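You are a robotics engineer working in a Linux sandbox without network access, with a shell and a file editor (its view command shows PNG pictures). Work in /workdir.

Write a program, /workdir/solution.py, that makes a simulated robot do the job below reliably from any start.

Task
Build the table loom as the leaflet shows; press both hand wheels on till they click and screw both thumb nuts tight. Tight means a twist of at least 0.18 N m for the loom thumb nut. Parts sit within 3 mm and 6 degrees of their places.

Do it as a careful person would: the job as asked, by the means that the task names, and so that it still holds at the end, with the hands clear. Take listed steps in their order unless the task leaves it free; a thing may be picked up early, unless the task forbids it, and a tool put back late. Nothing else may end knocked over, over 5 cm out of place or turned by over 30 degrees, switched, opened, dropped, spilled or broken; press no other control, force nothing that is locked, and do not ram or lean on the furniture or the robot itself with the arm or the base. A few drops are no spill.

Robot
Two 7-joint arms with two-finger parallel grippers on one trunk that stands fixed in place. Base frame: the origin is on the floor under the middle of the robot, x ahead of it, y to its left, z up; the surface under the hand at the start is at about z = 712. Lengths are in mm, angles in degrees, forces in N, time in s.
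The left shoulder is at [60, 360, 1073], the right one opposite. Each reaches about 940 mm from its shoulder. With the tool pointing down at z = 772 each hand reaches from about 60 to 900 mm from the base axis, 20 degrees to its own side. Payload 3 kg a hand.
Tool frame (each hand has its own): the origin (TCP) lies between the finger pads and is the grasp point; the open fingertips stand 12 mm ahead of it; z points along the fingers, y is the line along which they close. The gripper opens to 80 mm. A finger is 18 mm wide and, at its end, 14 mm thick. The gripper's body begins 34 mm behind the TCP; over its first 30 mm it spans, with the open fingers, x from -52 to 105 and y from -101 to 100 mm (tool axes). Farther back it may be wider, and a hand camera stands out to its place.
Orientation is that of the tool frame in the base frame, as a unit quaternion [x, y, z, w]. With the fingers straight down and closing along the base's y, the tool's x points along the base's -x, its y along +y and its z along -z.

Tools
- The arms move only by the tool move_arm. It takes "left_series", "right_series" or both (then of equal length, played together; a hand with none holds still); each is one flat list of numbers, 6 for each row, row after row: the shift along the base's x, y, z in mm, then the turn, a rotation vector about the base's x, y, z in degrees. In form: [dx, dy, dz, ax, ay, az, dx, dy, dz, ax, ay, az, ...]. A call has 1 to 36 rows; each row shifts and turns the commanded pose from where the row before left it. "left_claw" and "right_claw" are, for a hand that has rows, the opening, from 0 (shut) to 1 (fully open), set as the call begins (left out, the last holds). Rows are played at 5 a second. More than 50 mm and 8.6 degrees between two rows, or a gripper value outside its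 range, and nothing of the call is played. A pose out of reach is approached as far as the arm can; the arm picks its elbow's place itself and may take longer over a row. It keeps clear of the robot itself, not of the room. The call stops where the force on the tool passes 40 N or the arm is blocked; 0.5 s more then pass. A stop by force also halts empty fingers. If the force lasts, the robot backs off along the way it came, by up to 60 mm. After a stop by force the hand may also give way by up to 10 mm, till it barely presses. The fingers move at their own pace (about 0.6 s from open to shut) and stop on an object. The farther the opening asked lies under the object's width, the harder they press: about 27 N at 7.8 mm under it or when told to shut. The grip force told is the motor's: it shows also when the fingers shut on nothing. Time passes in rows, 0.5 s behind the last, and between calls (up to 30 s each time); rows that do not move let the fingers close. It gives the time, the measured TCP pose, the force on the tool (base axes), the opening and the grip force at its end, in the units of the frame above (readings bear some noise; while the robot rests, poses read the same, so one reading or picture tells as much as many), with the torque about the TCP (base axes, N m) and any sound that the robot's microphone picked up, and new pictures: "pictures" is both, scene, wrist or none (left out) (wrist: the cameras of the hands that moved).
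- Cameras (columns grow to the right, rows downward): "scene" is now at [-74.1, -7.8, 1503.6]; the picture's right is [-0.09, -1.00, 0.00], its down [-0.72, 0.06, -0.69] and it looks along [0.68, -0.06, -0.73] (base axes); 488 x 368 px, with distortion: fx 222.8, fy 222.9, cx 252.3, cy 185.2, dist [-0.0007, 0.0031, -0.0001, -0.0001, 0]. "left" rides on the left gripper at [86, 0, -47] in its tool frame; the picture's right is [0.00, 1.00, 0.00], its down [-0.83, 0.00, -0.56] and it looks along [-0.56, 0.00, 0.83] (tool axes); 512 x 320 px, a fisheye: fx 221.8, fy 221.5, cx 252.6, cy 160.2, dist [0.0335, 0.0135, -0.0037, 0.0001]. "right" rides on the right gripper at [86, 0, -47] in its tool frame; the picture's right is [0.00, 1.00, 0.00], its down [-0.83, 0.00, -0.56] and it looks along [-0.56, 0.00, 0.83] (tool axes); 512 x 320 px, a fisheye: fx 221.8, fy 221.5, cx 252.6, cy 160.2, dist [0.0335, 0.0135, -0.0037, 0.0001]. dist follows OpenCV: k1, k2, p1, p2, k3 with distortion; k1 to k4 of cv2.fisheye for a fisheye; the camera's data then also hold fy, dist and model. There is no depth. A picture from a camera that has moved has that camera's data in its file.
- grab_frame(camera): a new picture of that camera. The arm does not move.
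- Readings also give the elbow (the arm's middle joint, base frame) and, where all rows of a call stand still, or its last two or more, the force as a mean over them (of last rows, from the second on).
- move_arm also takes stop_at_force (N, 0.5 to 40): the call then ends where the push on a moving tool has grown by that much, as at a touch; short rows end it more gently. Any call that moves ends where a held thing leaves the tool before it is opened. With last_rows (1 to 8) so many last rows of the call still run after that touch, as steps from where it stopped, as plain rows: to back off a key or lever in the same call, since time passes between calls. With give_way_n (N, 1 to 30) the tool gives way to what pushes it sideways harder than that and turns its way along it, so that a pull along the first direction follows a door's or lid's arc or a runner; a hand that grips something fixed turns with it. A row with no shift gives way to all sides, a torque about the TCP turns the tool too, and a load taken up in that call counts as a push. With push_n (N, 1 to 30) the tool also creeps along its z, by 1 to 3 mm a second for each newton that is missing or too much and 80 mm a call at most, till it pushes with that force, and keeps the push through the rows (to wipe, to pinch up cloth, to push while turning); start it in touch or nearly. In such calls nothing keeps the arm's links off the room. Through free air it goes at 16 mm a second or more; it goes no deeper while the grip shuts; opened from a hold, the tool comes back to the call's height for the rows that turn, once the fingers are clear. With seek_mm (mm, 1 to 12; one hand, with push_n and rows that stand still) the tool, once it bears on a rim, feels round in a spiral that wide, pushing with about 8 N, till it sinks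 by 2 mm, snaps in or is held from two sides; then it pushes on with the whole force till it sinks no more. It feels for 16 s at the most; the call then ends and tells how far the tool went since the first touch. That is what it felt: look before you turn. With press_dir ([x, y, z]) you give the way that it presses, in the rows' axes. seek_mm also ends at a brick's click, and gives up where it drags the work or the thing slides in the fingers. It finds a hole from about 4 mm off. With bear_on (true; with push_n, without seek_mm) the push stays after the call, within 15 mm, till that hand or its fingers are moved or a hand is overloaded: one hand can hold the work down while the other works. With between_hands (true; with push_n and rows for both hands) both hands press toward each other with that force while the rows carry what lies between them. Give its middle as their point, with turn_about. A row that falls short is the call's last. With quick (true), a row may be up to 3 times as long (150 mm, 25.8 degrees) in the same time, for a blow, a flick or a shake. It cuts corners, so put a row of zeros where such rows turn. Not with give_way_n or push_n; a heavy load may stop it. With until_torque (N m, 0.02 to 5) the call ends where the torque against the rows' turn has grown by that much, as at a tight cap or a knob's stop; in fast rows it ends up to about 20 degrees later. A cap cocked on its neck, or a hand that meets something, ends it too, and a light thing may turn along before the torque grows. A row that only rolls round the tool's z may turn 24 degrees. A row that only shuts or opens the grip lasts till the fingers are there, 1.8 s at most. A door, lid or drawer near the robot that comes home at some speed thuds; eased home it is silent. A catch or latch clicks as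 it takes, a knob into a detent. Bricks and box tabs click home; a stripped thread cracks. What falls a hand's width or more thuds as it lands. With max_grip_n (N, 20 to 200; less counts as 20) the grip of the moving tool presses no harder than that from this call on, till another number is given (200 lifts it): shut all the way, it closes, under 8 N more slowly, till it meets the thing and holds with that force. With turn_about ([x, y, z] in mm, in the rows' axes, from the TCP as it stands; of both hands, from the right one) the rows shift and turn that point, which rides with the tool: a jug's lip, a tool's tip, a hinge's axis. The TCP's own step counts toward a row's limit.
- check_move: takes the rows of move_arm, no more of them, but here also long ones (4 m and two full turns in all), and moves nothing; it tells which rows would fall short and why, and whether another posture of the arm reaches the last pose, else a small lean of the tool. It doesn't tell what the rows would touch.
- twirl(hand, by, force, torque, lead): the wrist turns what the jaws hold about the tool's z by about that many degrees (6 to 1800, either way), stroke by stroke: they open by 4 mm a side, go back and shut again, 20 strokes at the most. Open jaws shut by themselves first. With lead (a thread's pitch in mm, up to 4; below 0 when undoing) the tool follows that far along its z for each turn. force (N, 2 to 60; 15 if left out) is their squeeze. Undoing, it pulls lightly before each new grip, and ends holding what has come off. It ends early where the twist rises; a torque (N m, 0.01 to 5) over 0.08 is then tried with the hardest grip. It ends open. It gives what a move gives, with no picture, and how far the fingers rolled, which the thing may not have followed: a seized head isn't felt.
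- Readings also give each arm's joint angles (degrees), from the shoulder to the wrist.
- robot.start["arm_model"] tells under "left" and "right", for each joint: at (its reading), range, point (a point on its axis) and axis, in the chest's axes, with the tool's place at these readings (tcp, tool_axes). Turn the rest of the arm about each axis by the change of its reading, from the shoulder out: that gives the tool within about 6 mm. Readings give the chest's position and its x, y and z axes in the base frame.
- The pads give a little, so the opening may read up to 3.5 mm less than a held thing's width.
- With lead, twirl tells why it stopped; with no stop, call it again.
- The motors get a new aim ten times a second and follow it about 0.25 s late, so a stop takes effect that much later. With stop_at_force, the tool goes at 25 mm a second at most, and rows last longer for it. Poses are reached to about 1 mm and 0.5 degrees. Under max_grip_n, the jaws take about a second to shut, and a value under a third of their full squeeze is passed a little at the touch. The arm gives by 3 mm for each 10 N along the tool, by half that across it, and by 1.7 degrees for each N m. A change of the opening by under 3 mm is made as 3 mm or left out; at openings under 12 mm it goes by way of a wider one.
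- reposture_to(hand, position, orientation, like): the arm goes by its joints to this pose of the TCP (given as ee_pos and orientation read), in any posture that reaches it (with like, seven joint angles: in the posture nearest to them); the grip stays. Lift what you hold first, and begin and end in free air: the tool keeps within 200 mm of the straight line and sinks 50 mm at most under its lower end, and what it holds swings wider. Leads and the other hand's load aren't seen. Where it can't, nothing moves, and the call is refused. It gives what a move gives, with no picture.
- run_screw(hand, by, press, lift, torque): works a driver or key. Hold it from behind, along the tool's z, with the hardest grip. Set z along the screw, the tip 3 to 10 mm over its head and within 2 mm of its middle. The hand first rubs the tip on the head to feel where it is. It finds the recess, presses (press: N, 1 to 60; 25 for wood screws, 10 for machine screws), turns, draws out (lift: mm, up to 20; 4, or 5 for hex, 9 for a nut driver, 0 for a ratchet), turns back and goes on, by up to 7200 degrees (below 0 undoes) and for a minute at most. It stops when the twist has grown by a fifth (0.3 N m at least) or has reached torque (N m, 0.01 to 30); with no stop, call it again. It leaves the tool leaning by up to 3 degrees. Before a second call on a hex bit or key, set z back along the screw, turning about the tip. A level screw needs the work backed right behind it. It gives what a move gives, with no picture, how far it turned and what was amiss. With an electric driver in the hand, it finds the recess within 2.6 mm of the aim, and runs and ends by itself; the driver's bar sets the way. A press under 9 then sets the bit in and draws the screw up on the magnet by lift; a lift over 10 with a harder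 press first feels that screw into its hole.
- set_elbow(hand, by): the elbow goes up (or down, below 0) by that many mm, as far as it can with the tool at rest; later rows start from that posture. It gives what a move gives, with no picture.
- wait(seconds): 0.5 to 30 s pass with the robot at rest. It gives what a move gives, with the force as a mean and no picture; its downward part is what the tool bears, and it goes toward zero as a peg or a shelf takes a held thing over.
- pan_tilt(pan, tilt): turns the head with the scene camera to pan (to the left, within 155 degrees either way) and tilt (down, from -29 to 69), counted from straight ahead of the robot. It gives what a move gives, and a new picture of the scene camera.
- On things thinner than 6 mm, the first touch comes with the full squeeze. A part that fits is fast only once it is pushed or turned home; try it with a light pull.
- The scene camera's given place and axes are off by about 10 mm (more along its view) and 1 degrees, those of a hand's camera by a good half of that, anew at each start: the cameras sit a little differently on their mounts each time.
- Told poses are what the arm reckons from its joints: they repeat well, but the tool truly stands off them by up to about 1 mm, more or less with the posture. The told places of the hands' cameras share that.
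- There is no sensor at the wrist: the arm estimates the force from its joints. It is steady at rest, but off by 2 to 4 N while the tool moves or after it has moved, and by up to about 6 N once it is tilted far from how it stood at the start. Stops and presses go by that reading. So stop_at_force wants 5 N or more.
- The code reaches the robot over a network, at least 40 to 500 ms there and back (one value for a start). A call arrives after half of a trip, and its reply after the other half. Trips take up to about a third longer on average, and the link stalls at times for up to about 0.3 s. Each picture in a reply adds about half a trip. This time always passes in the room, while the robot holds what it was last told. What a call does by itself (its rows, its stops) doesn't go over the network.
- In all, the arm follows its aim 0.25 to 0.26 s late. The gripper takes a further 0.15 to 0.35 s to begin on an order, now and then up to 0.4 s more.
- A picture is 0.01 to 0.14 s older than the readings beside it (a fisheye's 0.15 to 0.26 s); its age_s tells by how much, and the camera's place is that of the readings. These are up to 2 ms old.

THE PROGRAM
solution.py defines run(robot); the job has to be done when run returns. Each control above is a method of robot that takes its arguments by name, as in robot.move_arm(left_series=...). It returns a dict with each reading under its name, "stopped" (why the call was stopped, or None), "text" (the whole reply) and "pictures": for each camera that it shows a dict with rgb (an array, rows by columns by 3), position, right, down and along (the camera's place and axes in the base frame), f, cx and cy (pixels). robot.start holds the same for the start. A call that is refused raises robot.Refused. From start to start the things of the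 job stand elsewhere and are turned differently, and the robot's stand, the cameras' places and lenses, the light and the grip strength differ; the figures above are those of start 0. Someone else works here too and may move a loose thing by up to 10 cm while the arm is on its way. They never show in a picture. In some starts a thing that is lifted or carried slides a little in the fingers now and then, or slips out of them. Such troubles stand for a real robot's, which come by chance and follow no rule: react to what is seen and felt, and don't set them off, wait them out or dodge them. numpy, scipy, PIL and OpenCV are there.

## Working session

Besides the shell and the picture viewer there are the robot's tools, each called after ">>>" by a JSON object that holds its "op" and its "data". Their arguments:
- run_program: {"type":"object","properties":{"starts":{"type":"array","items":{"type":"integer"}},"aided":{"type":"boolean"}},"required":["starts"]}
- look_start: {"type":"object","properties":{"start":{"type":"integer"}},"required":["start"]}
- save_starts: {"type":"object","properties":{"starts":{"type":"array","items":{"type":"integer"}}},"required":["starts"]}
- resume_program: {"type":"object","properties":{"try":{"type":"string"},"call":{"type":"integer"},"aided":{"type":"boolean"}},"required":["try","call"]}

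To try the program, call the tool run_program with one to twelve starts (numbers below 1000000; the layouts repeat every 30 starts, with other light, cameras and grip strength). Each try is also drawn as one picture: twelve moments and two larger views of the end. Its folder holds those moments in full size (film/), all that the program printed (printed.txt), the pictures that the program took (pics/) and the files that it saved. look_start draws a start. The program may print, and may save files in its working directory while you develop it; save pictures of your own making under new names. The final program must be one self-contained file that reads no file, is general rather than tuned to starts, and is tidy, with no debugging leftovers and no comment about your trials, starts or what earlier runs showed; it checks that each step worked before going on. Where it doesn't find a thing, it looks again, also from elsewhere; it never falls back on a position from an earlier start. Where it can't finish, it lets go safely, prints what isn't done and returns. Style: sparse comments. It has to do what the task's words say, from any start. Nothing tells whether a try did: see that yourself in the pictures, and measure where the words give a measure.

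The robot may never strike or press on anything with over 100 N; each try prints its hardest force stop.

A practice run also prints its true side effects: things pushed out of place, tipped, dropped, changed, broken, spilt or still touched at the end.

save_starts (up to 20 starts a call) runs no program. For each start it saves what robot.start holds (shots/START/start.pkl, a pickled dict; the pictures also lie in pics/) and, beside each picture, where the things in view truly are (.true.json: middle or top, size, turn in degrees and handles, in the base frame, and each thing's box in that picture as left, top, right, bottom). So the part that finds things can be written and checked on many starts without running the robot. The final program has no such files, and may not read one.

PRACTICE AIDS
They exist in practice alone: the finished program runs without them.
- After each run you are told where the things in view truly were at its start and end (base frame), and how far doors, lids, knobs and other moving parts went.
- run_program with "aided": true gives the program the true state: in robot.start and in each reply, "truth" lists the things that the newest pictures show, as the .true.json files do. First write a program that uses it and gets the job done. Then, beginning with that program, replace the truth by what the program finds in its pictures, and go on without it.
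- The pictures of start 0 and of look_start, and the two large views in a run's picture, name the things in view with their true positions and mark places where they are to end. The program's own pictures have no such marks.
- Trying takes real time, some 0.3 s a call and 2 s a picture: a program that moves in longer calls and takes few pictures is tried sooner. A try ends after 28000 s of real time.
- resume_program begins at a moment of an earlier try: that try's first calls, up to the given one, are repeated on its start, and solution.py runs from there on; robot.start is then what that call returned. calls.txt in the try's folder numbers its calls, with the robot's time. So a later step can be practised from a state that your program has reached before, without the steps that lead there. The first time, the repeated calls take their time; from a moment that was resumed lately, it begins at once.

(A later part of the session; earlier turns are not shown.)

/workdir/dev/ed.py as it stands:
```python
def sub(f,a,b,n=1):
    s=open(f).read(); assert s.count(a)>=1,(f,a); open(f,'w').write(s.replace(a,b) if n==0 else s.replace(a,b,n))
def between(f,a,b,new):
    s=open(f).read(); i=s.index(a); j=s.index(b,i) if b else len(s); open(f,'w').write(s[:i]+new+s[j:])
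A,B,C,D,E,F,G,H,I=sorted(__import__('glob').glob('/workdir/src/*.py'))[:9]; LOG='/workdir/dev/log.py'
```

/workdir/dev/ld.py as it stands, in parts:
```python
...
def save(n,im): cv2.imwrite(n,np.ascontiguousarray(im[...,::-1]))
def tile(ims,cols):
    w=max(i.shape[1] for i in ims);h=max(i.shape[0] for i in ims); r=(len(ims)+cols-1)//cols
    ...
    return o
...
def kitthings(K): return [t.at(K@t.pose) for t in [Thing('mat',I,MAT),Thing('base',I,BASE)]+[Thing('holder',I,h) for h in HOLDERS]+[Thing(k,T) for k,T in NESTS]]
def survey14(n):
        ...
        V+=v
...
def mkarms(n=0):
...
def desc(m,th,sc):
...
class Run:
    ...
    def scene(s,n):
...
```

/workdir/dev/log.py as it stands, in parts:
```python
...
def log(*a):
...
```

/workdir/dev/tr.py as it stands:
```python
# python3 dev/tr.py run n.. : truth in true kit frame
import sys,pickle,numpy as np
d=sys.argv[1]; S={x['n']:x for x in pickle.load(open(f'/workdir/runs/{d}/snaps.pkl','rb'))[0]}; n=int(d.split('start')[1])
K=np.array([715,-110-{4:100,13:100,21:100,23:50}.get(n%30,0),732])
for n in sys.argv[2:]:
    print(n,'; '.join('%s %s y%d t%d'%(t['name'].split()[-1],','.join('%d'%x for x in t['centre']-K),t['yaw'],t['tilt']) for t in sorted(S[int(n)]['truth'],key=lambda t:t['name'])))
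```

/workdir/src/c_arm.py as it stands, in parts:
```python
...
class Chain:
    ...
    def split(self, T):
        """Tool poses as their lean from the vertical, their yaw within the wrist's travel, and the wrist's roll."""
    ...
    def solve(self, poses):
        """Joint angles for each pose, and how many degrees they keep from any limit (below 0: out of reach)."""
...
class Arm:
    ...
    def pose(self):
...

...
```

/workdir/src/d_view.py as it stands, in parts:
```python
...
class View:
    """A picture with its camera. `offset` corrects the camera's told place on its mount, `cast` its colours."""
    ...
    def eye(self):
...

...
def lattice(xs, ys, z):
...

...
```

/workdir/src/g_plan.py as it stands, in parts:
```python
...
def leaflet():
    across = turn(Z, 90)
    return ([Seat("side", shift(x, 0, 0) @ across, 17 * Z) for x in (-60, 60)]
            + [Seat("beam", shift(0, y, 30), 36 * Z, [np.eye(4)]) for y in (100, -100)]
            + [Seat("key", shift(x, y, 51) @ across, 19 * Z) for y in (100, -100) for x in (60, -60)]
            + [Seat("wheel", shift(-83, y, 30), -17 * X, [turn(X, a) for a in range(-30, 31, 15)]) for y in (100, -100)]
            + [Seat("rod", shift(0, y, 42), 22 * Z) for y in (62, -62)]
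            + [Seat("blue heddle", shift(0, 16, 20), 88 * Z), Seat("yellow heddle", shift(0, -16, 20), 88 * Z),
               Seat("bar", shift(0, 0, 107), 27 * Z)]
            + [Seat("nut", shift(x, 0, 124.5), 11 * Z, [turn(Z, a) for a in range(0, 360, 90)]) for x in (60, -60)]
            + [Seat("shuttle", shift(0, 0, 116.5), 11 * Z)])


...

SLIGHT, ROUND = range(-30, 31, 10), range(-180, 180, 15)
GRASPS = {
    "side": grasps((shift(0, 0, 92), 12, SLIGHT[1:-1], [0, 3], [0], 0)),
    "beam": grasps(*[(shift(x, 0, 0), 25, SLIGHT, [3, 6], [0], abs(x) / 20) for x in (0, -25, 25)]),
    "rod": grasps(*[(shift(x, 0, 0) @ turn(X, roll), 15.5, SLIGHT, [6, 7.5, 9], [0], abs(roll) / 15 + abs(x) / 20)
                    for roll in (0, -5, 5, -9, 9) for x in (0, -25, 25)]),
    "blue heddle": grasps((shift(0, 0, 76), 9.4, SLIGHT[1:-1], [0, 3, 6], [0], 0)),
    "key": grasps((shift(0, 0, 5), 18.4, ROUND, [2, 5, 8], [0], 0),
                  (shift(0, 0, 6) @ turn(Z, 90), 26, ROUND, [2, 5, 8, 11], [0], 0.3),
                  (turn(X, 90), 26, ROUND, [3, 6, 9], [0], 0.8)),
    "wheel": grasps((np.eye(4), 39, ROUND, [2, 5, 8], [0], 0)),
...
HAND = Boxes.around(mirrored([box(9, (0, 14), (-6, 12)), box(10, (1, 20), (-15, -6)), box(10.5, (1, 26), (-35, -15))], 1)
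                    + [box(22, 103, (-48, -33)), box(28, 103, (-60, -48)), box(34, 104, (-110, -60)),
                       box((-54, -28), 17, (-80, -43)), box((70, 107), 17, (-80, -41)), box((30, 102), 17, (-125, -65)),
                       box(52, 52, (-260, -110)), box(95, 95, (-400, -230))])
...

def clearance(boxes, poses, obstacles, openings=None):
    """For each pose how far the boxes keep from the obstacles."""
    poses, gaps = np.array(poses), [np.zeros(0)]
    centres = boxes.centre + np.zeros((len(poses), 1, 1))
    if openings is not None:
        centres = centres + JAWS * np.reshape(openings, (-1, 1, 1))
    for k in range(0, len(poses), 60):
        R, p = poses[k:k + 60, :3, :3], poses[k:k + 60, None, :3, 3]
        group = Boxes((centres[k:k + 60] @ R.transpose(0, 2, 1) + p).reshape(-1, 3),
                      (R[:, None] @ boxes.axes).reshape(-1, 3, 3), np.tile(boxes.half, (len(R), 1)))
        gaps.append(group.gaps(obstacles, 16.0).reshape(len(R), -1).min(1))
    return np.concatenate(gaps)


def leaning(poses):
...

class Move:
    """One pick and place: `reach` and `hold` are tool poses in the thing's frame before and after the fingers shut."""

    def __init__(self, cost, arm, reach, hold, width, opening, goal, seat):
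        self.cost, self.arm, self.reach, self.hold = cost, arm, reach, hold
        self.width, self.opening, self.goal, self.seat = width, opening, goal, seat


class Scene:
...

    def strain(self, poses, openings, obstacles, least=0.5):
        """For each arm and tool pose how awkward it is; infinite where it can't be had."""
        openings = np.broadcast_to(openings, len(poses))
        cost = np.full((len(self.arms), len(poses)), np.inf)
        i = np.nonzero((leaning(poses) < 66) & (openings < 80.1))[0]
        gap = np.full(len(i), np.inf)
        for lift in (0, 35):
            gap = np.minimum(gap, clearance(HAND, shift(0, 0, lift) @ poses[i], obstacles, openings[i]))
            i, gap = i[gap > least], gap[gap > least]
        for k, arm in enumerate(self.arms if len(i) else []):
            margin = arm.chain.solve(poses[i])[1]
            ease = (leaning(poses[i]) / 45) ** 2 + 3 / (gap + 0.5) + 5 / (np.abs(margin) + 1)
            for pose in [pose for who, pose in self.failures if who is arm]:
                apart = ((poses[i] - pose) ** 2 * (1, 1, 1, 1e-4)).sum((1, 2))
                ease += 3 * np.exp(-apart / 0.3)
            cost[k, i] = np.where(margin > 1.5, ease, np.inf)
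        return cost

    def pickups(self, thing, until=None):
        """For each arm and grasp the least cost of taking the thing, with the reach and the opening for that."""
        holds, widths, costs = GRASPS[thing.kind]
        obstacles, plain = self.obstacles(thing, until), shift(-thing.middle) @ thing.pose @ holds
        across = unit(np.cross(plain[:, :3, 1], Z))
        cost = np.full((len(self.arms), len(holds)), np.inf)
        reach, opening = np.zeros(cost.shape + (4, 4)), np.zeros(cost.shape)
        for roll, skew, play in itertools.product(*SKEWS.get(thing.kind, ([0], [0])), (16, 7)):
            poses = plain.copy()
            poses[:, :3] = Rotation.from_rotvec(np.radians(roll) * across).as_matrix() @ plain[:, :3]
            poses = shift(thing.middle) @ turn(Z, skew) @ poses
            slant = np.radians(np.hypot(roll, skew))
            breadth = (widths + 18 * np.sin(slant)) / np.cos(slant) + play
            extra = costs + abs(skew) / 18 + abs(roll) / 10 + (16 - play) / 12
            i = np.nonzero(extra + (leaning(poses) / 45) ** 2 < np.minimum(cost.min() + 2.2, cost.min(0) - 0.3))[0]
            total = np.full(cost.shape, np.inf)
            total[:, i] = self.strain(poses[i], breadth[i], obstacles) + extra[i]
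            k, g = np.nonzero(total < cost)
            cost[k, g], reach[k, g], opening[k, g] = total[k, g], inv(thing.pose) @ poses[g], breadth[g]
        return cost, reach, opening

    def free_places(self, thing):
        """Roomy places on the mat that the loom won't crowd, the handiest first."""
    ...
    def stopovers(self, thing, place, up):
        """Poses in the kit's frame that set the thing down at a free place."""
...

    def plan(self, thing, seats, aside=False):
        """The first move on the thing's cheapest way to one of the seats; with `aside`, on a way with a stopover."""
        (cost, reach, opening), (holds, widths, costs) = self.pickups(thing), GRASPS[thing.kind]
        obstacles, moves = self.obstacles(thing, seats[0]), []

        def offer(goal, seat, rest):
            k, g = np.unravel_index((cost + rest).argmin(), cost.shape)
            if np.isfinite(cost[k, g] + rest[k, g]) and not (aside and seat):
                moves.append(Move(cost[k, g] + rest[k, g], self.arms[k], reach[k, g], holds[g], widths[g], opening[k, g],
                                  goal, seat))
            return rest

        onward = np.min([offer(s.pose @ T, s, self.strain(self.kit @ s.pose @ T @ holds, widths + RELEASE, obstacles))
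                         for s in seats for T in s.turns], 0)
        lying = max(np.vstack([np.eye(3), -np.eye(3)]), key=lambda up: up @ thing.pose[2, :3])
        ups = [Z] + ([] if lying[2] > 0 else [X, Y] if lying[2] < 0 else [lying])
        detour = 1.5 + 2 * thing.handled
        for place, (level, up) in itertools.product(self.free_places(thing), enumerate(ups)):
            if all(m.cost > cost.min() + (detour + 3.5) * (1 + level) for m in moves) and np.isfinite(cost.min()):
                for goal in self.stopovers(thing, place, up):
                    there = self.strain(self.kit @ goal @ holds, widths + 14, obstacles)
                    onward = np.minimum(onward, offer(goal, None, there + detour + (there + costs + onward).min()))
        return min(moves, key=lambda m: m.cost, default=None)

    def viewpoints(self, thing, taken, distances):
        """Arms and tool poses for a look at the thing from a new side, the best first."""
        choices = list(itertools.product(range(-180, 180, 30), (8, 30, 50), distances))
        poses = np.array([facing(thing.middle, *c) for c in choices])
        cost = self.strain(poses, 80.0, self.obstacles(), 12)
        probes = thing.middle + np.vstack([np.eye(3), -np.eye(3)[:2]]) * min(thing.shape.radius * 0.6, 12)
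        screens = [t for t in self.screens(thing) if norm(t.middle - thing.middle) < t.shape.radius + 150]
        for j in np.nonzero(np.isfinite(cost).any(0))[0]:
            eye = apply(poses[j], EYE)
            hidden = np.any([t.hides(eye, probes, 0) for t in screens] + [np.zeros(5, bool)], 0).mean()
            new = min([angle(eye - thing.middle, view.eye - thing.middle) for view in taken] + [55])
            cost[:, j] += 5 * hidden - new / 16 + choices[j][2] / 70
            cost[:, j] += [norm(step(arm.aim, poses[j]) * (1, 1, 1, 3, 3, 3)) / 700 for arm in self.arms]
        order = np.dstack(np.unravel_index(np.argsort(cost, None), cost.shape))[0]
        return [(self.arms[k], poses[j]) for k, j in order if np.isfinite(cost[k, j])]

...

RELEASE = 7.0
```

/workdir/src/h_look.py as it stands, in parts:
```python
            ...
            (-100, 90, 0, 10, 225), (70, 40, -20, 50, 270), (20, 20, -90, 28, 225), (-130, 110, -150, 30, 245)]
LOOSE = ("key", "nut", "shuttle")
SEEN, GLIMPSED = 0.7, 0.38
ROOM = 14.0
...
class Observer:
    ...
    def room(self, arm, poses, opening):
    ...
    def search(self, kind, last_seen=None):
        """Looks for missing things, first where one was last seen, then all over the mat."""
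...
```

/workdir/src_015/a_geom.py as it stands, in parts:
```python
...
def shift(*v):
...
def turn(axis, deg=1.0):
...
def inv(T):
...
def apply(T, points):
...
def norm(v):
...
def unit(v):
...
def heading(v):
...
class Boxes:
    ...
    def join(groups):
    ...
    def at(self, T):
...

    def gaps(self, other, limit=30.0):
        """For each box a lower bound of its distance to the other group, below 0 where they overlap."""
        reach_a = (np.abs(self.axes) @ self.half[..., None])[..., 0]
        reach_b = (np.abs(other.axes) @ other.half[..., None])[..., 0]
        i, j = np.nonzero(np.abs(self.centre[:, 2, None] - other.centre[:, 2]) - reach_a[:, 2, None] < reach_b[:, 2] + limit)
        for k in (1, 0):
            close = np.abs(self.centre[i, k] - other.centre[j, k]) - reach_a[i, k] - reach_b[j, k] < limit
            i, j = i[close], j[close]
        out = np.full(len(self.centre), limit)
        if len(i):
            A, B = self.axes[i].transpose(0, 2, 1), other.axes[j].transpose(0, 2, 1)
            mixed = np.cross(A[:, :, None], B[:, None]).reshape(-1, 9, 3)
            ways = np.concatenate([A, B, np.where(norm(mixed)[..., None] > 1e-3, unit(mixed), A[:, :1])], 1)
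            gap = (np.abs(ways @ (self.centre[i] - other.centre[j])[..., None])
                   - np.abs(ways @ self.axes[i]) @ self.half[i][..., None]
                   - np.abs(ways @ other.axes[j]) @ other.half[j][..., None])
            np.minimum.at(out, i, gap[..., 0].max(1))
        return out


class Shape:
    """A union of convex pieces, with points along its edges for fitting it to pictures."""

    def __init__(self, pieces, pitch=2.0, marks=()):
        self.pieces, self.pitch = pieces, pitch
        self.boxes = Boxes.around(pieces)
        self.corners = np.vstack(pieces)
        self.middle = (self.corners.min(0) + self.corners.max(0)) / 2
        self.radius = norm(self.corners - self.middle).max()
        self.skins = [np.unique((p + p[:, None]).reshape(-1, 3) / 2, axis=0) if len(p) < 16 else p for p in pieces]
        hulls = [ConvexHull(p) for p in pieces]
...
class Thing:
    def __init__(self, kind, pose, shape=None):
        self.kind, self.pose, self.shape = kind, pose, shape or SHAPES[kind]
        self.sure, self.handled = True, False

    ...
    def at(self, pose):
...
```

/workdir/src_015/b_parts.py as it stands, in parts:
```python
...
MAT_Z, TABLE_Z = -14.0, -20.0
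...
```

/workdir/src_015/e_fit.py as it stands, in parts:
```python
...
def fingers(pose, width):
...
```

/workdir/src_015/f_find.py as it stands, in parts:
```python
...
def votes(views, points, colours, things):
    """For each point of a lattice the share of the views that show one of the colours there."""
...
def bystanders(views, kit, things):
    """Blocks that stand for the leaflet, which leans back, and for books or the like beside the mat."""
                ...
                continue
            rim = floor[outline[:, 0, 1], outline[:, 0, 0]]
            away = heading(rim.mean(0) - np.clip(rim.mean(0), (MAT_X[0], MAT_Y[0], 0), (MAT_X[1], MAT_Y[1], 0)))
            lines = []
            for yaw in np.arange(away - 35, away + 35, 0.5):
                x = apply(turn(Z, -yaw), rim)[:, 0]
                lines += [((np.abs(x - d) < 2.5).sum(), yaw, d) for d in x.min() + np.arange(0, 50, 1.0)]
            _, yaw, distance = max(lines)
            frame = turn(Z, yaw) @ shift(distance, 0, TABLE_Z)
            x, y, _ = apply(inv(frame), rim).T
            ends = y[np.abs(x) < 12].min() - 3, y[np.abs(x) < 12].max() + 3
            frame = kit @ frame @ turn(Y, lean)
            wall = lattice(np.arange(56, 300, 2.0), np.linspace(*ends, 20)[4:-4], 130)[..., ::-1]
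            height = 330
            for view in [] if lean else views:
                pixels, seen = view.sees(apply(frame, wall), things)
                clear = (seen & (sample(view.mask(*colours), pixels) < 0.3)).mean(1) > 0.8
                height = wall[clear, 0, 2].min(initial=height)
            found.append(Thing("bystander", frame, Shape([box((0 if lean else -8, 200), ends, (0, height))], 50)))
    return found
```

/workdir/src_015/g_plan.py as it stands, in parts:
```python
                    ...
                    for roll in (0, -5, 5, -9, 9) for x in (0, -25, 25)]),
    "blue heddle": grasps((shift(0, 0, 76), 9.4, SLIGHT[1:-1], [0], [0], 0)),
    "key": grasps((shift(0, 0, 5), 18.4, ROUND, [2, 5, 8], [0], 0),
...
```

View /workdir/tmp/a.png

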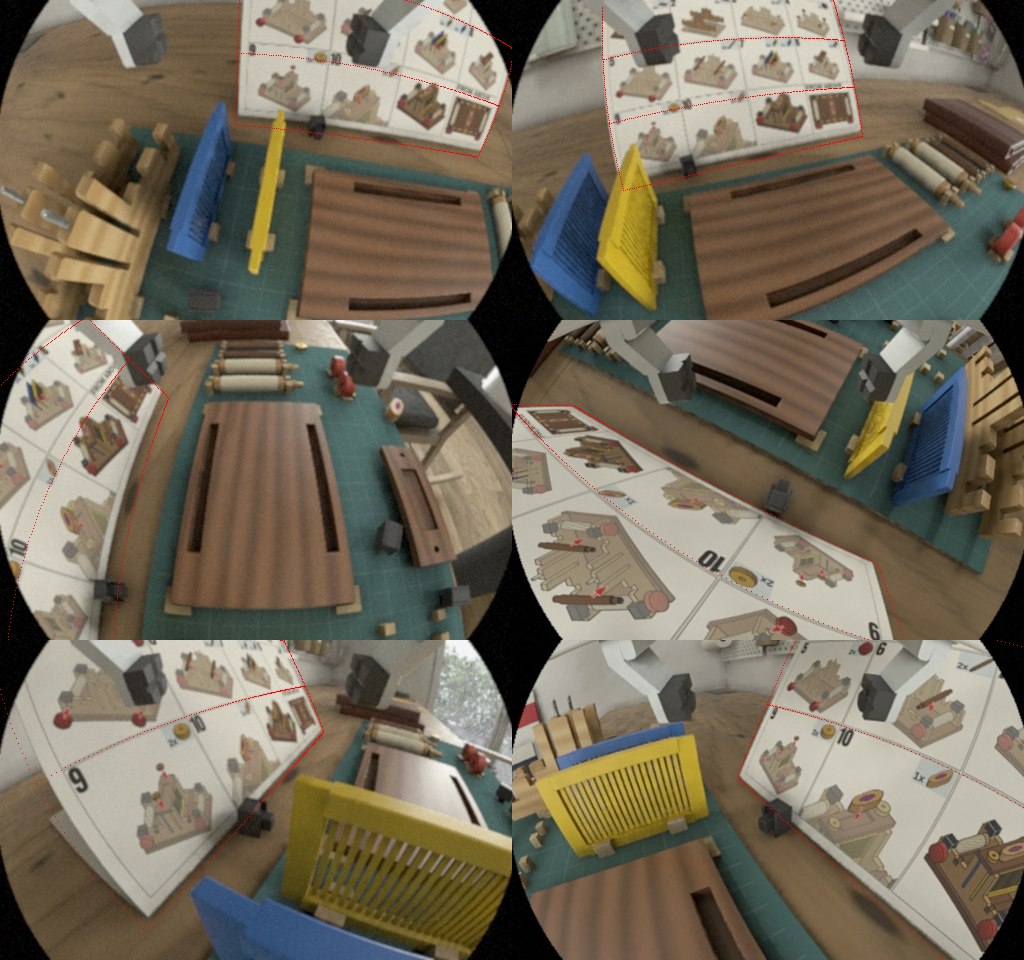

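```bash
cd /workdir && export OMP_NUM_THREADS=1 OPENBLAS_NUM_THREADS=1; cat >> dev/ld.py <<'E'
def survey20(d):
    R=Run(d); N=sorted(R.S); n1=N[16]; S=R.S[n1]['state']; V=[]
    for n in N[:16]:
        x=R.S[n]; p=json.load(open(R.P[n][:-3]+'json')); p['rgb']=cv2.imread(R.P[n])[...,::-1]
        k=x['arm']=='right'; o,c=S['arms'][k][:2]; T,w=x['state']['arms'][k][4:]; v=View(p,o,c,fingers(T,w)); v.n=n; V.append(v)
    return V,S['kit'],R
E
cat > /tmp/a.py <<'E'
exec(open('/workdir/dev/ld.py').read())
ims=[]
for name,(V,K,_) in [('20_0',survey20('020_start0')),('14_0',survey14(0)),('14_9',survey14(9)),('20_4',survey20('020_start4'))]:
    T=kitthings(K)[2:]
    floor = lattice(np.arange(100, 260, 1.), np.arange(-250, 250, 1.), TABLE_Z + 4)
    for col in (("white", "cream", "dark"),("white",)):
        s=votes(V,apply(K,floor),col,T); im=np.dstack([(s*255).astype(np.uint8)]*3).copy()
        im[::20,::4]=(255,0,0)
        ims.append(im[::-1,::-1])
    b=bystanders(V,K,T)[0]; P=inv(K)@b.pose; print(name,P[:3,3],heading(P[:3,0]))
save('tmp/a.png',tile(ims,2))
E
python3 /tmp/a.py
```

```text
20_0 [159.75   8.37 -20.  ] 2.9999999999999973
14_0 [159.88   8.38 -20.  ] 2.999999999999999
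14_9 [177.9   -6.21 -20.  ] -2.000000000000001
20_4 [151.36  -5.29 -20.  ] -2.0000000000000004
```

View /workdir/tmp/a.png

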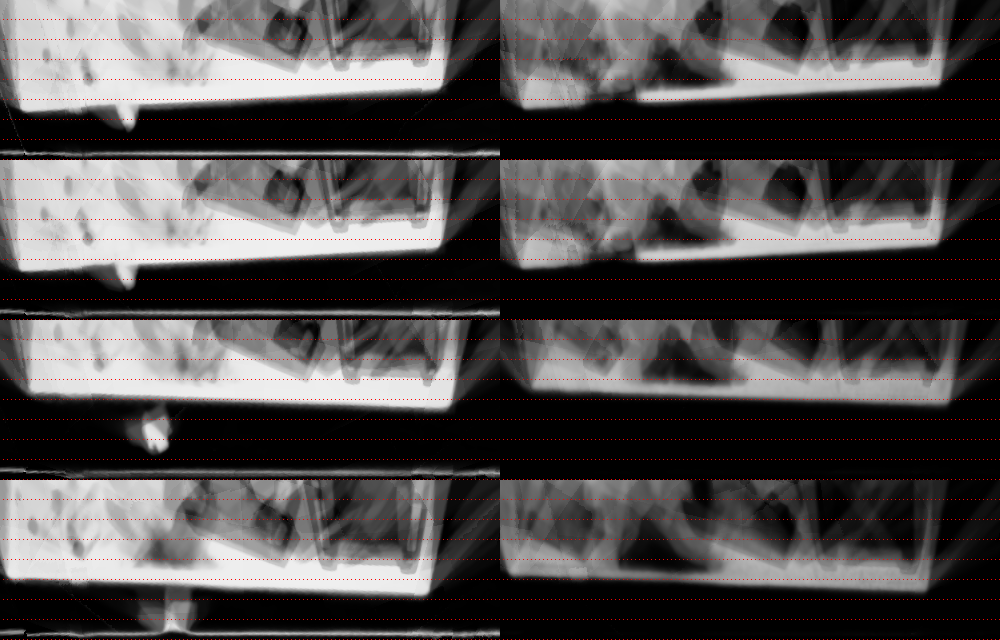

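```bash
cd /workdir && export OMP_NUM_THREADS=1 OPENBLAS_NUM_THREADS=1; python3 - <<'E'
exec(open('/workdir/dev/ld.py').read())
for a in mkarms(0): print(a.chain.low,a.chain.high,a.home[:3,3],a.chain.solve([a.home]))
import re
for f in sorted(glob.glob('runs/0[12][05]_start*/log.txt')):
    L=open(f).read().split('\n'); cur=None; out=[]
    for i,l in enumerate(L):
        m=re.search(r'plan -> . c\S+ w(\d+) o(\d+)',l)
        if m: cur=(int(m[1]),int(m[2]))
        if cur and cur[1]-cur[0] not in (16,7,17):
            if ' put ' in l and 'plan' not in l: out.append('%d/%d:%s'%(*cur,re.search(r' w ([\d.]+)',L[i-1])[1])); cur=None
            elif 'no grip' in l: out.append('%d/%d:NO'%cur); cur=None
    if out: print(f[5:16],' '.join(out))
E
grep -h "misses" runs/020_start{1,12,3}/log.txt | awk '!s[$3 $4 $5 int($1/12)]++' | cut -c1-160 | sed 's/  */ /g' | head -12;  W=160 ./L 020_start14 132 140
```

```text
[-164.  -99. -164.    6. -164.  -33. -209.] [164.  99. 164. 174. 164. 179. 119.] [ 419.97  539.99 1000.2 ] (array([[-26.58, -19.64,  -0.  , 150.92,   0.01,  48.72, -26.57]]), array([23.08]))
[-164.  -99. -164.    6. -164.  -33. -209.] [164.  99. 164. 174. 164. 179. 119.] [ 419.83 -540.01 1000.2 ] (array([[-26.55, -19.63,   0.  , 150.91,   0.01,  48.73, -26.56]]), array([23.09]))
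015_start10 18/44:NO 26/52:NO 26/52:NO 26/52:NO
015_start12 18/40:17.9
015_start22 18/37:17.7
020_start0/ 26/48:25.8 18/38:17.8
020_start10 18/44:NO 18/44:17.9 18/38:NO 18/44:17.9
020_start12 18/40:17.9
020_start14 18/38:17.8
020_start3/ 26/52:NO 18/45:17.6 22/77:20.9 18/38:17.6 26/52:NO 26/52:NO 26/52:NO 26/52:NO 26/52:NO 26/52:NO 26/52:NO 26/52:NO 26/48:25.7
020_start4/ 26/52:NO 26/52:NO 26/45:25.6 24/42:24.9
132 track beam (v132) mark 0.90 [0.6 0.4 -0.6 0 -0.1 0] TRUE err[-1.3 -0.3 -0.2] yaw 179.9/90 tilt 0/90
132 track beam (v132) mark 0.90 [0.7 0.4 -0.8 0 -0.1 0] TRUE err[-1.3 -0.3 -0.3] yaw 179.9/90 tilt 0.1/90
132 shows_seated -> True
132 ===== far left key
132 carry key[-122.1 396.9 -9.4] 
132 inspect key[-122.1 396.9 -9.4]
136 track key (v136) mark 0.06 [0 -0.3 0 0.1 0 0] TRUE err[-18.5 -65.5 -1.9] yaw 86.7/75 tilt 5.5/90
139 track key (v136,v139) mark 0.09 [-0.3 -2.0 0.9 1.9 -0.1 0.9] TRUE err[-18.7 -67.5 -1.1] yaw 87.6/75 tilt 7.3/90
139 identify (v136,v139) key[-122.2 393.3 -5.7] mark 0.17 rival 0.14 up [0 1.0 0]
139 !! TROUBLE lost the key
139 ===== far left key
139 search key key[-122.1 396.9 -9.4]
```

```bash
cd /workdir; grep -n "OOR\|out of reach\|blocked" runs/020_start{1,12,3}/log.txt | cut -d: -f1,3- | sed 's/  */ /g; s/runs.020_//; s/.log.txt//' | awk '{k=$1" "int($2/25)} !s[k]++' | cut -c1-330 | head -8; python3 dev/tr.py 020_start14 3 132 136 | tr ';' '\n' | grep "key\|^[0-9]"; grep -n "NO\|no grip" runs/020_start10/log.txt | head -3
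```

```text
start1: 156 300.0 . move_arm l [612.6 204.1 785.3] F [-1.6 -1.1 0.0] T 0.19 w 80.0 left hand out of reach, approached as far as the arm can: row 4 (row 4: joint 5, 6 at its end (1 is at the shoulder); short by 5.0 mm and 2.0 degrees)
start1: 175 325.4 . move_arm l [628.2 204.6 792.5] F [0.3 0.0 -0.4] T 0.01 w 80.0 left hand out of reach, approached as far as the arm can: row 2 (row 2: joint 6, 7 at its end (1 is at the shoulder); short by 3.0 mm and 4.0 degrees)
start12: 229 447.6 . move_arm r [577.7 -346.5 807.4] F [-0.7 -2.6 1.2] T 0.19 w 18.4 right hand out of reach, approached as far as the arm can: row 5 (row 5: joint 6 at its end (1 is at the shoulder); short by 12.0 mm and 3.0 degrees)
start3: 244 489.8 . move_arm r [580.1 -172.2 823.9] F [-1.2 -0.4 0.7] T 0.09 w 79.9 right hand out of reach, approached as far as the arm can: row 6 (row 6: joint 3, 7 at its end (1 is at the shoulder); short by 6.0 mm and 5.0 degrees)
3 key -146,167,-1 y-156 t0
 key -217,167,-7 y-28 t0
 key -122,395,-7 y88 t0
 key -220,239,-7 y-84 t0
132 key -146,167,-1 y-156 t0
 key -217,167,-7 y-28 t0
 key -122,395,-7 y88 t0
 key -220,239,-7 y-84 t0
136 key -146,167,-1 y-156 t0
 key -217,167,-7 y-28 t0
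 key -104,461,-7 y75 t90
 key -220,239,-7 y-84 t0
192: 169  291.2   !! TROUBLE no grip on the key
362: 327  487.4   !! TROUBLE no grip on the key
```

```bash
cd /workdir && cat > dev/marks.py <<'E'
import re,glob,sys,numpy as np,collections
M=collections.defaultdict(list)
for f in [f for a in sys.argv[1:] for f in sorted(glob.glob(f'/workdir/runs/{a}*/log.txt'))]:
    L=open(f).read().split('\n'); ctx=None; i=0; T=[]
    for i,l in enumerate(L):
        w=l.split()
        if len(w)<3: continue
        if w[2] in('grasp','put','inspect','survey','tighten'): ctx=w[2]
        m=re.search(r'track (.*?) \((.*?)\) mark (\S+)',l)
        if m:
            c='seat' if any('shows_seated' in x for x in L[i+1:i+3]) else ctx
            if T and T[-1][:3]==(c,m[1],m[2]): M[c+' diff',m[1]].append(float(m[3])-T[-1][3]); continue
            T.append((c,m[1],m[2],float(m[3]))); M[c,m[1]].append(float(m[3]))
for k in sorted(M):
    v=np.sort(M[k]); 
    if 'diff' in k[0]: print(k,len(v),'top',v[-5:].round(2))
    elif k[0]!='inspect': print(k,len(v),v[:6],'med %.2f'%np.median(v))
E
python3 dev/marks.py 020
```

```text
('grasp', 'bar') 6 [1.19 1.31 1.32 1.33 1.34 1.42] med 1.33
('grasp', 'beam') 16 [1.46 1.46 1.5  1.5  1.51 1.51] med 1.54
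('grasp', 'blue heddle') 4 [1.7  2.11 2.15 2.22] med 2.13
('grasp', 'key') 62 [0.08 0.19 0.94 1.07 1.16 1.19] med 1.51
('grasp', 'nut') 4 [1.5  1.5  1.51 1.53] med 1.50
('grasp', 'rod') 8 [1.47 1.52 1.55 1.58 1.67 1.69] med 1.62
('grasp', 'shuttle') 4 [1.06 1.45 1.76 1.88] med 1.60
('grasp', 'side') 16 [1.34 1.34 1.34 1.35 1.36 1.36] med 1.38
('grasp', 'wheel') 8 [1.76 1.78 1.87 1.88 1.95 1.96] med 1.92
('grasp', 'yellow heddle') 4 [1.98 1.98 1.99 2.27] med 1.98
('put', 'bar') 24 [0.96 0.98 1.   1.02 1.02 1.02] med 1.04
('put', 'beam') 32 [0.88 0.88 0.89 0.9  0.9  0.93] med 0.97
('put', 'blue heddle') 10 [2.05 2.07 2.17 2.19 2.21 2.22] med 2.21
('put', 'key') 164 [0.47 0.62 0.7  0.72 0.72 0.74] med 1.20
('put', 'nut') 8 [1.34 1.37 1.42 1.43 1.47 1.51] med 1.45
('put', 'rod') 16 [0.64 0.65 0.68 0.69 0.69 0.69] med 0.71
('put', 'shuttle') 8 [0.86 0.9  0.92 0.92 0.93 1.33] med 0.93
('put', 'side') 43 [0.84 0.86 0.88 0.88 0.89 0.91] med 1.02
('put', 'wheel') 16 [1.23 1.25 1.26 1.33 1.41 1.43] med 1.63
('put', 'yellow heddle') 10 [0.52 0.69 1.36 1.45 1.48 1.51] med 1.50
('put diff', 'bar') 24 top [0.   0.   0.   0.01 0.01]
('put diff', 'beam') 32 top [0.01 0.01 0.02 0.02 0.03]
('put diff', 'blue heddle') 10 top [0.   0.01 0.02 0.02 0.02]
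('put diff', 'key') 164 top [0.17 0.28 0.29 0.36 0.51]
('put diff', 'nut') 8 top [0.01 0.02 0.03 0.05 0.07]
('put diff', 'rod') 16 top [0.01 0.02 0.02 0.02 0.09]
('put diff', 'shuttle') 8 top [0.04 0.04 0.04 0.1  0.28]
('put diff', 'side') 43 top [0.04 0.05 0.05 0.06 0.07]
('put diff', 'wheel') 16 top [0.03 0.04 0.04 0.07 0.08]
('put diff', 'yellow heddle') 10 top [0.03 0.06 0.07 0.11 0.23]
('seat', 'bar') 5 [0.52 0.58 0.67 0.76 0.83] med 0.67
('seat', 'beam') 16 [0.77 0.83 0.83 0.84 0.84 0.87] med 0.90
('seat', 'blue heddle') 4 [2.15 2.21 2.32 2.41] med 2.26
('seat', 'key') 23 [0.98 1.18 1.28 1.35 1.36 1.39] med 1.44
('seat', 'nut') 8 [1.43 1.53 1.59 1.62 1.63 1.64] med 1.62
('seat', 'rod') 8 [0.61 0.63 0.68 0.75 0.78 0.78] med 0.77
('seat', 'shuttle') 2 [0.98 1.18] med 1.08
('seat', 'side') 16 [0.79 0.91 0.92 0.92 0.96 0.97] med 1.00
('seat', 'wheel') 8 [1.57 1.62 1.7  1.72 1.91 1.92] med 1.81
('seat', 'yellow heddle') 5 [0.55 0.71 0.9  1.33 1.36] med 0.90
('seat diff', 'bar') 5 top [0.   0.01 0.22 0.29 0.32]
('seat diff', 'beam') 16 top [0.01 0.01 0.01 0.02 0.02]
('seat diff', 'blue heddle') 4 top [-0.03  0.    0.    0.01]
('seat diff', 'key') 23 top [0.04 0.05 0.06 0.06 0.08]
('seat diff', 'nut') 8 top [0.01 0.01 0.01 0.02 0.03]
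('seat diff', 'rod') 8 top [0.01 0.01 0.02 0.04 0.05]
('seat diff', 'shuttle') 2 top [0.   0.03]
('seat diff', 'side') 16 top [0.   0.   0.01 0.01 0.03]
('seat diff', 'wheel') 8 top [-0.02  0.    0.    0.06  0.15]
('seat diff', 'yellow heddle') 5 top [-0.02  0.02  0.04  0.05  0.19]
('survey', 'bar') 8 [1.22 1.22 1.25 1.26 1.27 1.28] med 1.27
('survey', 'beam') 14 [1.47 1.49 1.52 1.53 1.54 1.57] med 1.58
('survey', 'blue heddle') 8 [1.19 1.25 1.27 1.3  1.31 1.33] med 1.31
('survey', 'rod') 16 [1.63 1.64 1.67 1.7  1.76 1.81] med 1.86
('survey', 'side') 16 [1.04 1.09 1.12 1.12 1.12 1.16] med 1.17
('survey', 'wheel') 16 [1.71 1.74 1.75 1.8  1.8  1.82] med 1.86
('survey', 'yellow heddle') 8 [1.41 1.44 1.48 1.49 1.52 1.53] med 1.50
('survey diff', 'beam') 2 top [0.03 0.05]
('tighten', 'nut') 4 [1.43 1.53 1.55 1.6 ] med 1.54
```

```bash
cd /workdir && cp -r src src_020 && cat > /tmp/e.py <<'E'
exec(open('dev/ed.py').read())
between(A,'    def gaps(self, other','\n\nclass Shape','''    def gaps(self, other, limit=30.0, rise=0.0):
        """For each box a lower bound of its distance to the other group while it rises, below 0 where they overlap."""
        centre = self.centre + rise / 2 * Z
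        reach_a = (np.abs(self.axes) @ self.half[..., None])[..., 0] + rise / 2 * Z
        reach_b = (np.abs(other.axes) @ other.half[..., None])[..., 0]
        i, j = np.nonzero(np.abs(centre[:, 2, None] - other.centre[:, 2]) - reach_a[:, 2, None] < reach_b[:, 2] + limit)
        for k in (1, 0):
            close = np.abs(centre[i, k] - other.centre[j, k]) - reach_a[i, k] - reach_b[j, k] < limit
            i, j = i[close], j[close]
        out = np.full(len(centre), limit)
        if len(i):
            A, B = self.axes[i].transpose(0, 2, 1), other.axes[j].transpose(0, 2, 1)
            mixed = np.hstack([np.cross(A[:, :, None], B[:, None]).reshape(-1, 9, 3), np.cross(A, Z), np.cross(B, Z)])
            ways = np.hstack([A, B, np.where(norm(mixed)[..., None] > 1e-3, unit(mixed), A[:, :1])])
            gap = (np.abs(ways @ (centre[i] - other.centre[j])[..., None]) - np.abs(ways[..., 2:]) * rise / 2
                   - np.abs(ways @ self.axes[i]) @ self.half[i][..., None]
                   - np.abs(ways @ other.axes[j]) @ other.half[j][..., None])
            np.minimum.at(out, i, gap[..., 0].max(1))
        return out
''')
sub(A,'self.sure, self.handled = True, False','self.sure, self.handled, self.setbacks = True, 0, 0')
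sub(F,'frame = turn(Z, yaw) @ shift(distance, 0, TABLE_Z)','frame = turn(Z, yaw) @ shift(distance + cell, 0, TABLE_Z)')
sub(F,'(0 if lean else -8, 200)','(0 if lean else -10, 200)')
sub(G,'shift(0, 0, 116.5), 11 * Z','shift(0, 0, 115), 12 * Z')
sub(G,'9.4, SLIGHT[1:-1], [0, 3, 6], [0], 0)','9.4, SLIGHT[1:-1], [0], [0], 0)')
sub(G,'''SLIGHT, ROUND = range(-30, 31, 10), range(-180, 180, 15)
''','''SLIGHT, ROUND, FINE = range(-30, 31, 10), range(-180, 180, 15), range(-177, 180, 6)
SELDOM = 3.0
''')
sub(G,'''                  (turn(X, 90), 26, ROUND, [3, 6, 9], [0], 0.8)),''','''                  (turn(X, 90), 26, ROUND, [3, 6, 9], [0], 0.8),
                  (shift(0, 0, 5), 18.4, FINE, [6, 9], [-4, 0, 4], SELDOM),
                  (shift(0, 0, 5) @ turn(Z, 90), 26, FINE, [6, 9], [-4, 0, 4], SELDOM)),''')
sub(G,'def clearance(boxes, poses, obstacles, openings=None):','def clearance(boxes, poses, obstacles, openings=None, rise=0.0):')
sub(G,'group.gaps(obstacles, 16.0)','group.gaps(obstacles, 16.0, rise)')
between(G,'    def strain(self','        for k, arm in enumerate(self.arms if len(i)','''    def strain(self, poses, openings, obstacles, least=0.5, shut=None):
        """For each arm and tool pose how awkward it is to come down to; infinite where it can't be had."""
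        openings = np.broadcast_to(openings, len(poses))
        cost = np.full((len(self.arms), len(poses)), np.inf)
        i = np.nonzero((leaning(poses) < 66) & (openings < 80.1))[0]
        gap = clearance(HAND, poses[i], obstacles, openings[i], RISE)
        i, gap = i[gap > least], gap[gap > least]
        if shut is not None:
            gap = np.minimum(gap, clearance(HAND, poses[i], obstacles, shut[i]) + 1)
            i, gap = i[gap > least], gap[gap > least]
''')
sub(G,'self.strain(poses[i], breadth[i], obstacles) + extra[i]','self.strain(poses[i], breadth[i], obstacles, shut=widths[i]) + extra[i]')
sub(G,'''        reach, opening = np.zeros(cost.shape + (4, 4)), np.zeros(cost.shape)
''','''        reach, opening = np.zeros(cost.shape + (4, 4)), np.zeros(cost.shape)
        if clearance(thing.shape.boxes, [shift(0, 0, 8) @ thing.pose], obstacles, None, RISE)[0] < -3:
            return cost, reach, opening
''')
between(G,'    def plan(self','    def viewpoints','''    def plan(self, thing, seats, aside=False):
        """The first move on the thing's cheapest way to one of the seats; with `aside`, on a way with a stopover."""
        holds, widths, costs = GRASPS[thing.kind]
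        cost, reach, opening = self.pickups(thing)
        used = np.isfinite(cost).any(0) | (costs < SELDOM)
        holds, widths, costs = holds[used], widths[used], costs[used]
        cost, reach, opening = cost[:, used], reach[:, used], opening[:, used]
        obstacles, moves = self.obstacles(thing, seats[0]), []

        def offer(goal, seat, rest):
            k, g = np.unravel_index((cost + rest).argmin(), cost.shape)
            if np.isfinite(cost[k, g] + rest[k, g]) and not (aside and seat):
                moves.append(Move(cost[k, g] + rest[k, g], self.arms[k], reach[k, g], holds[g], widths[g], opening[k, g],
                                  goal, seat))
            return rest

        onward = np.min([offer(s.pose @ T, s, self.strain(self.kit @ s.pose @ T @ holds, widths + RELEASE, obstacles))
                         for s in seats for T in s.turns], 0)
        detour = 1.5 + 2 * min(thing.handled, 2)
        for place, (level, up) in itertools.product(self.free_places(thing), enumerate(ways_up(thing))):
            if all(m.cost > cost.min() + (detour + 3.5) * (1 + level) for m in moves) and np.isfinite(cost.min()):
                for goal in self.stopovers(thing, place, up):
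                    there = self.strain(self.kit @ goal @ holds, widths + 14, obstacles)
                    onward = np.minimum(onward, offer(goal, None, there + detour + (there + costs + onward).min()))
        return min(moves, key=lambda m: m.cost, default=None)

    def resting_place(self, arm):
        """Where, in the kit's frame, an arm can put its load down as it holds it now."""
        thing, places = arm.load, [(99, arm.origin)]
        for place in self.free_places(thing) if thing.kind in LOOSE else []:
            for level, up in enumerate(ways_up(thing)):
                goals = self.stopovers(thing, place, up)
                cost = self.strain(self.kit @ goals @ arm.hold, arm.width + 14, self.obstacles())[self.arms.index(arm)]
                places += zip(cost + 2 * level + len(places) / 20, goals)
        return min(places, key=lambda p: p[0])[1]

''')
sub(G,'''class Move:''','''def ways_up(thing):
    """The thing's own directions that may point up at a stopover, the best first."""
    lying = max(np.vstack([np.eye(3), -np.eye(3)]), key=lambda up: up @ thing.pose[2, :3])
    return [Z] + ([] if lying[2] > 0 else [X, Y] if lying[2] < 0 else [lying])


class Move:''')
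sub(G,'RELEASE = 7.0','RELEASE, RISE = 7.0, 160.0\nLOOSE = ("key", "nut", "shuttle")')
sub(H,'LOOSE = ("key", "nut", "shuttle")\n','')
E
python3 /tmp/e.py; export OMP_NUM_THREADS=1 OPENBLAS_NUM_THREADS=1; cat > /tmp/a.py <<'E'
exec(open('/workdir/dev/ld.py').read())
R=Run('020_start0')
sc=R.scene(76)
k=[t for t in sc.parts if t.kind=='key' and apply(inv(sc.kit),t.middle)[0]>100][0]
S=[s for s in sc.seats if s.kind=='key']
for d in (0,2.5):
    sc.room[1].pose=shift(d,0,0)@sc.room[1].pose
    for sl in (0,-55):
        H=[h for h in sc.parts if 'heddle' in h.kind]
        for h in H: h.pose=h.pose@shift(sl,0,0)
        t=time.time(); c=sc.pickups(k)[0]; print(d,sl,c.min(),np.isfinite(c).sum(),time.time()-t,desc(sc.plan(k,S,True),k,sc),time.time()-t)
        for h in H: h.pose=h.pose@shift(-sl,0,0)
E
python3 /tmp/a.py
```

```text
0 0 inf 0 1.395721435546875 NONE 3.072176694869995
0 -55 7.3546525777374345 3 1.4743804931640625 r c17.2 w18 o28 pick(l34 y188 m1) put(l33 y120 m27) hold[8. 0. 0.] ('stage', [-140.0, -310.0, -1.0], 90) 5.226111650466919
2.5 0 inf 0 1.2962703704833984 NONE 2.8614420890808105
2.5 -55 4.915797427904733 5 1.2264738082885742 r c17.2 w18 o28 pick(l34 y188 m1) put(l33 y120 m27) hold[8. 0. 0.] ('stage', [-140.0, -310.0, -1.0], 90) 5.36301326751709
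```

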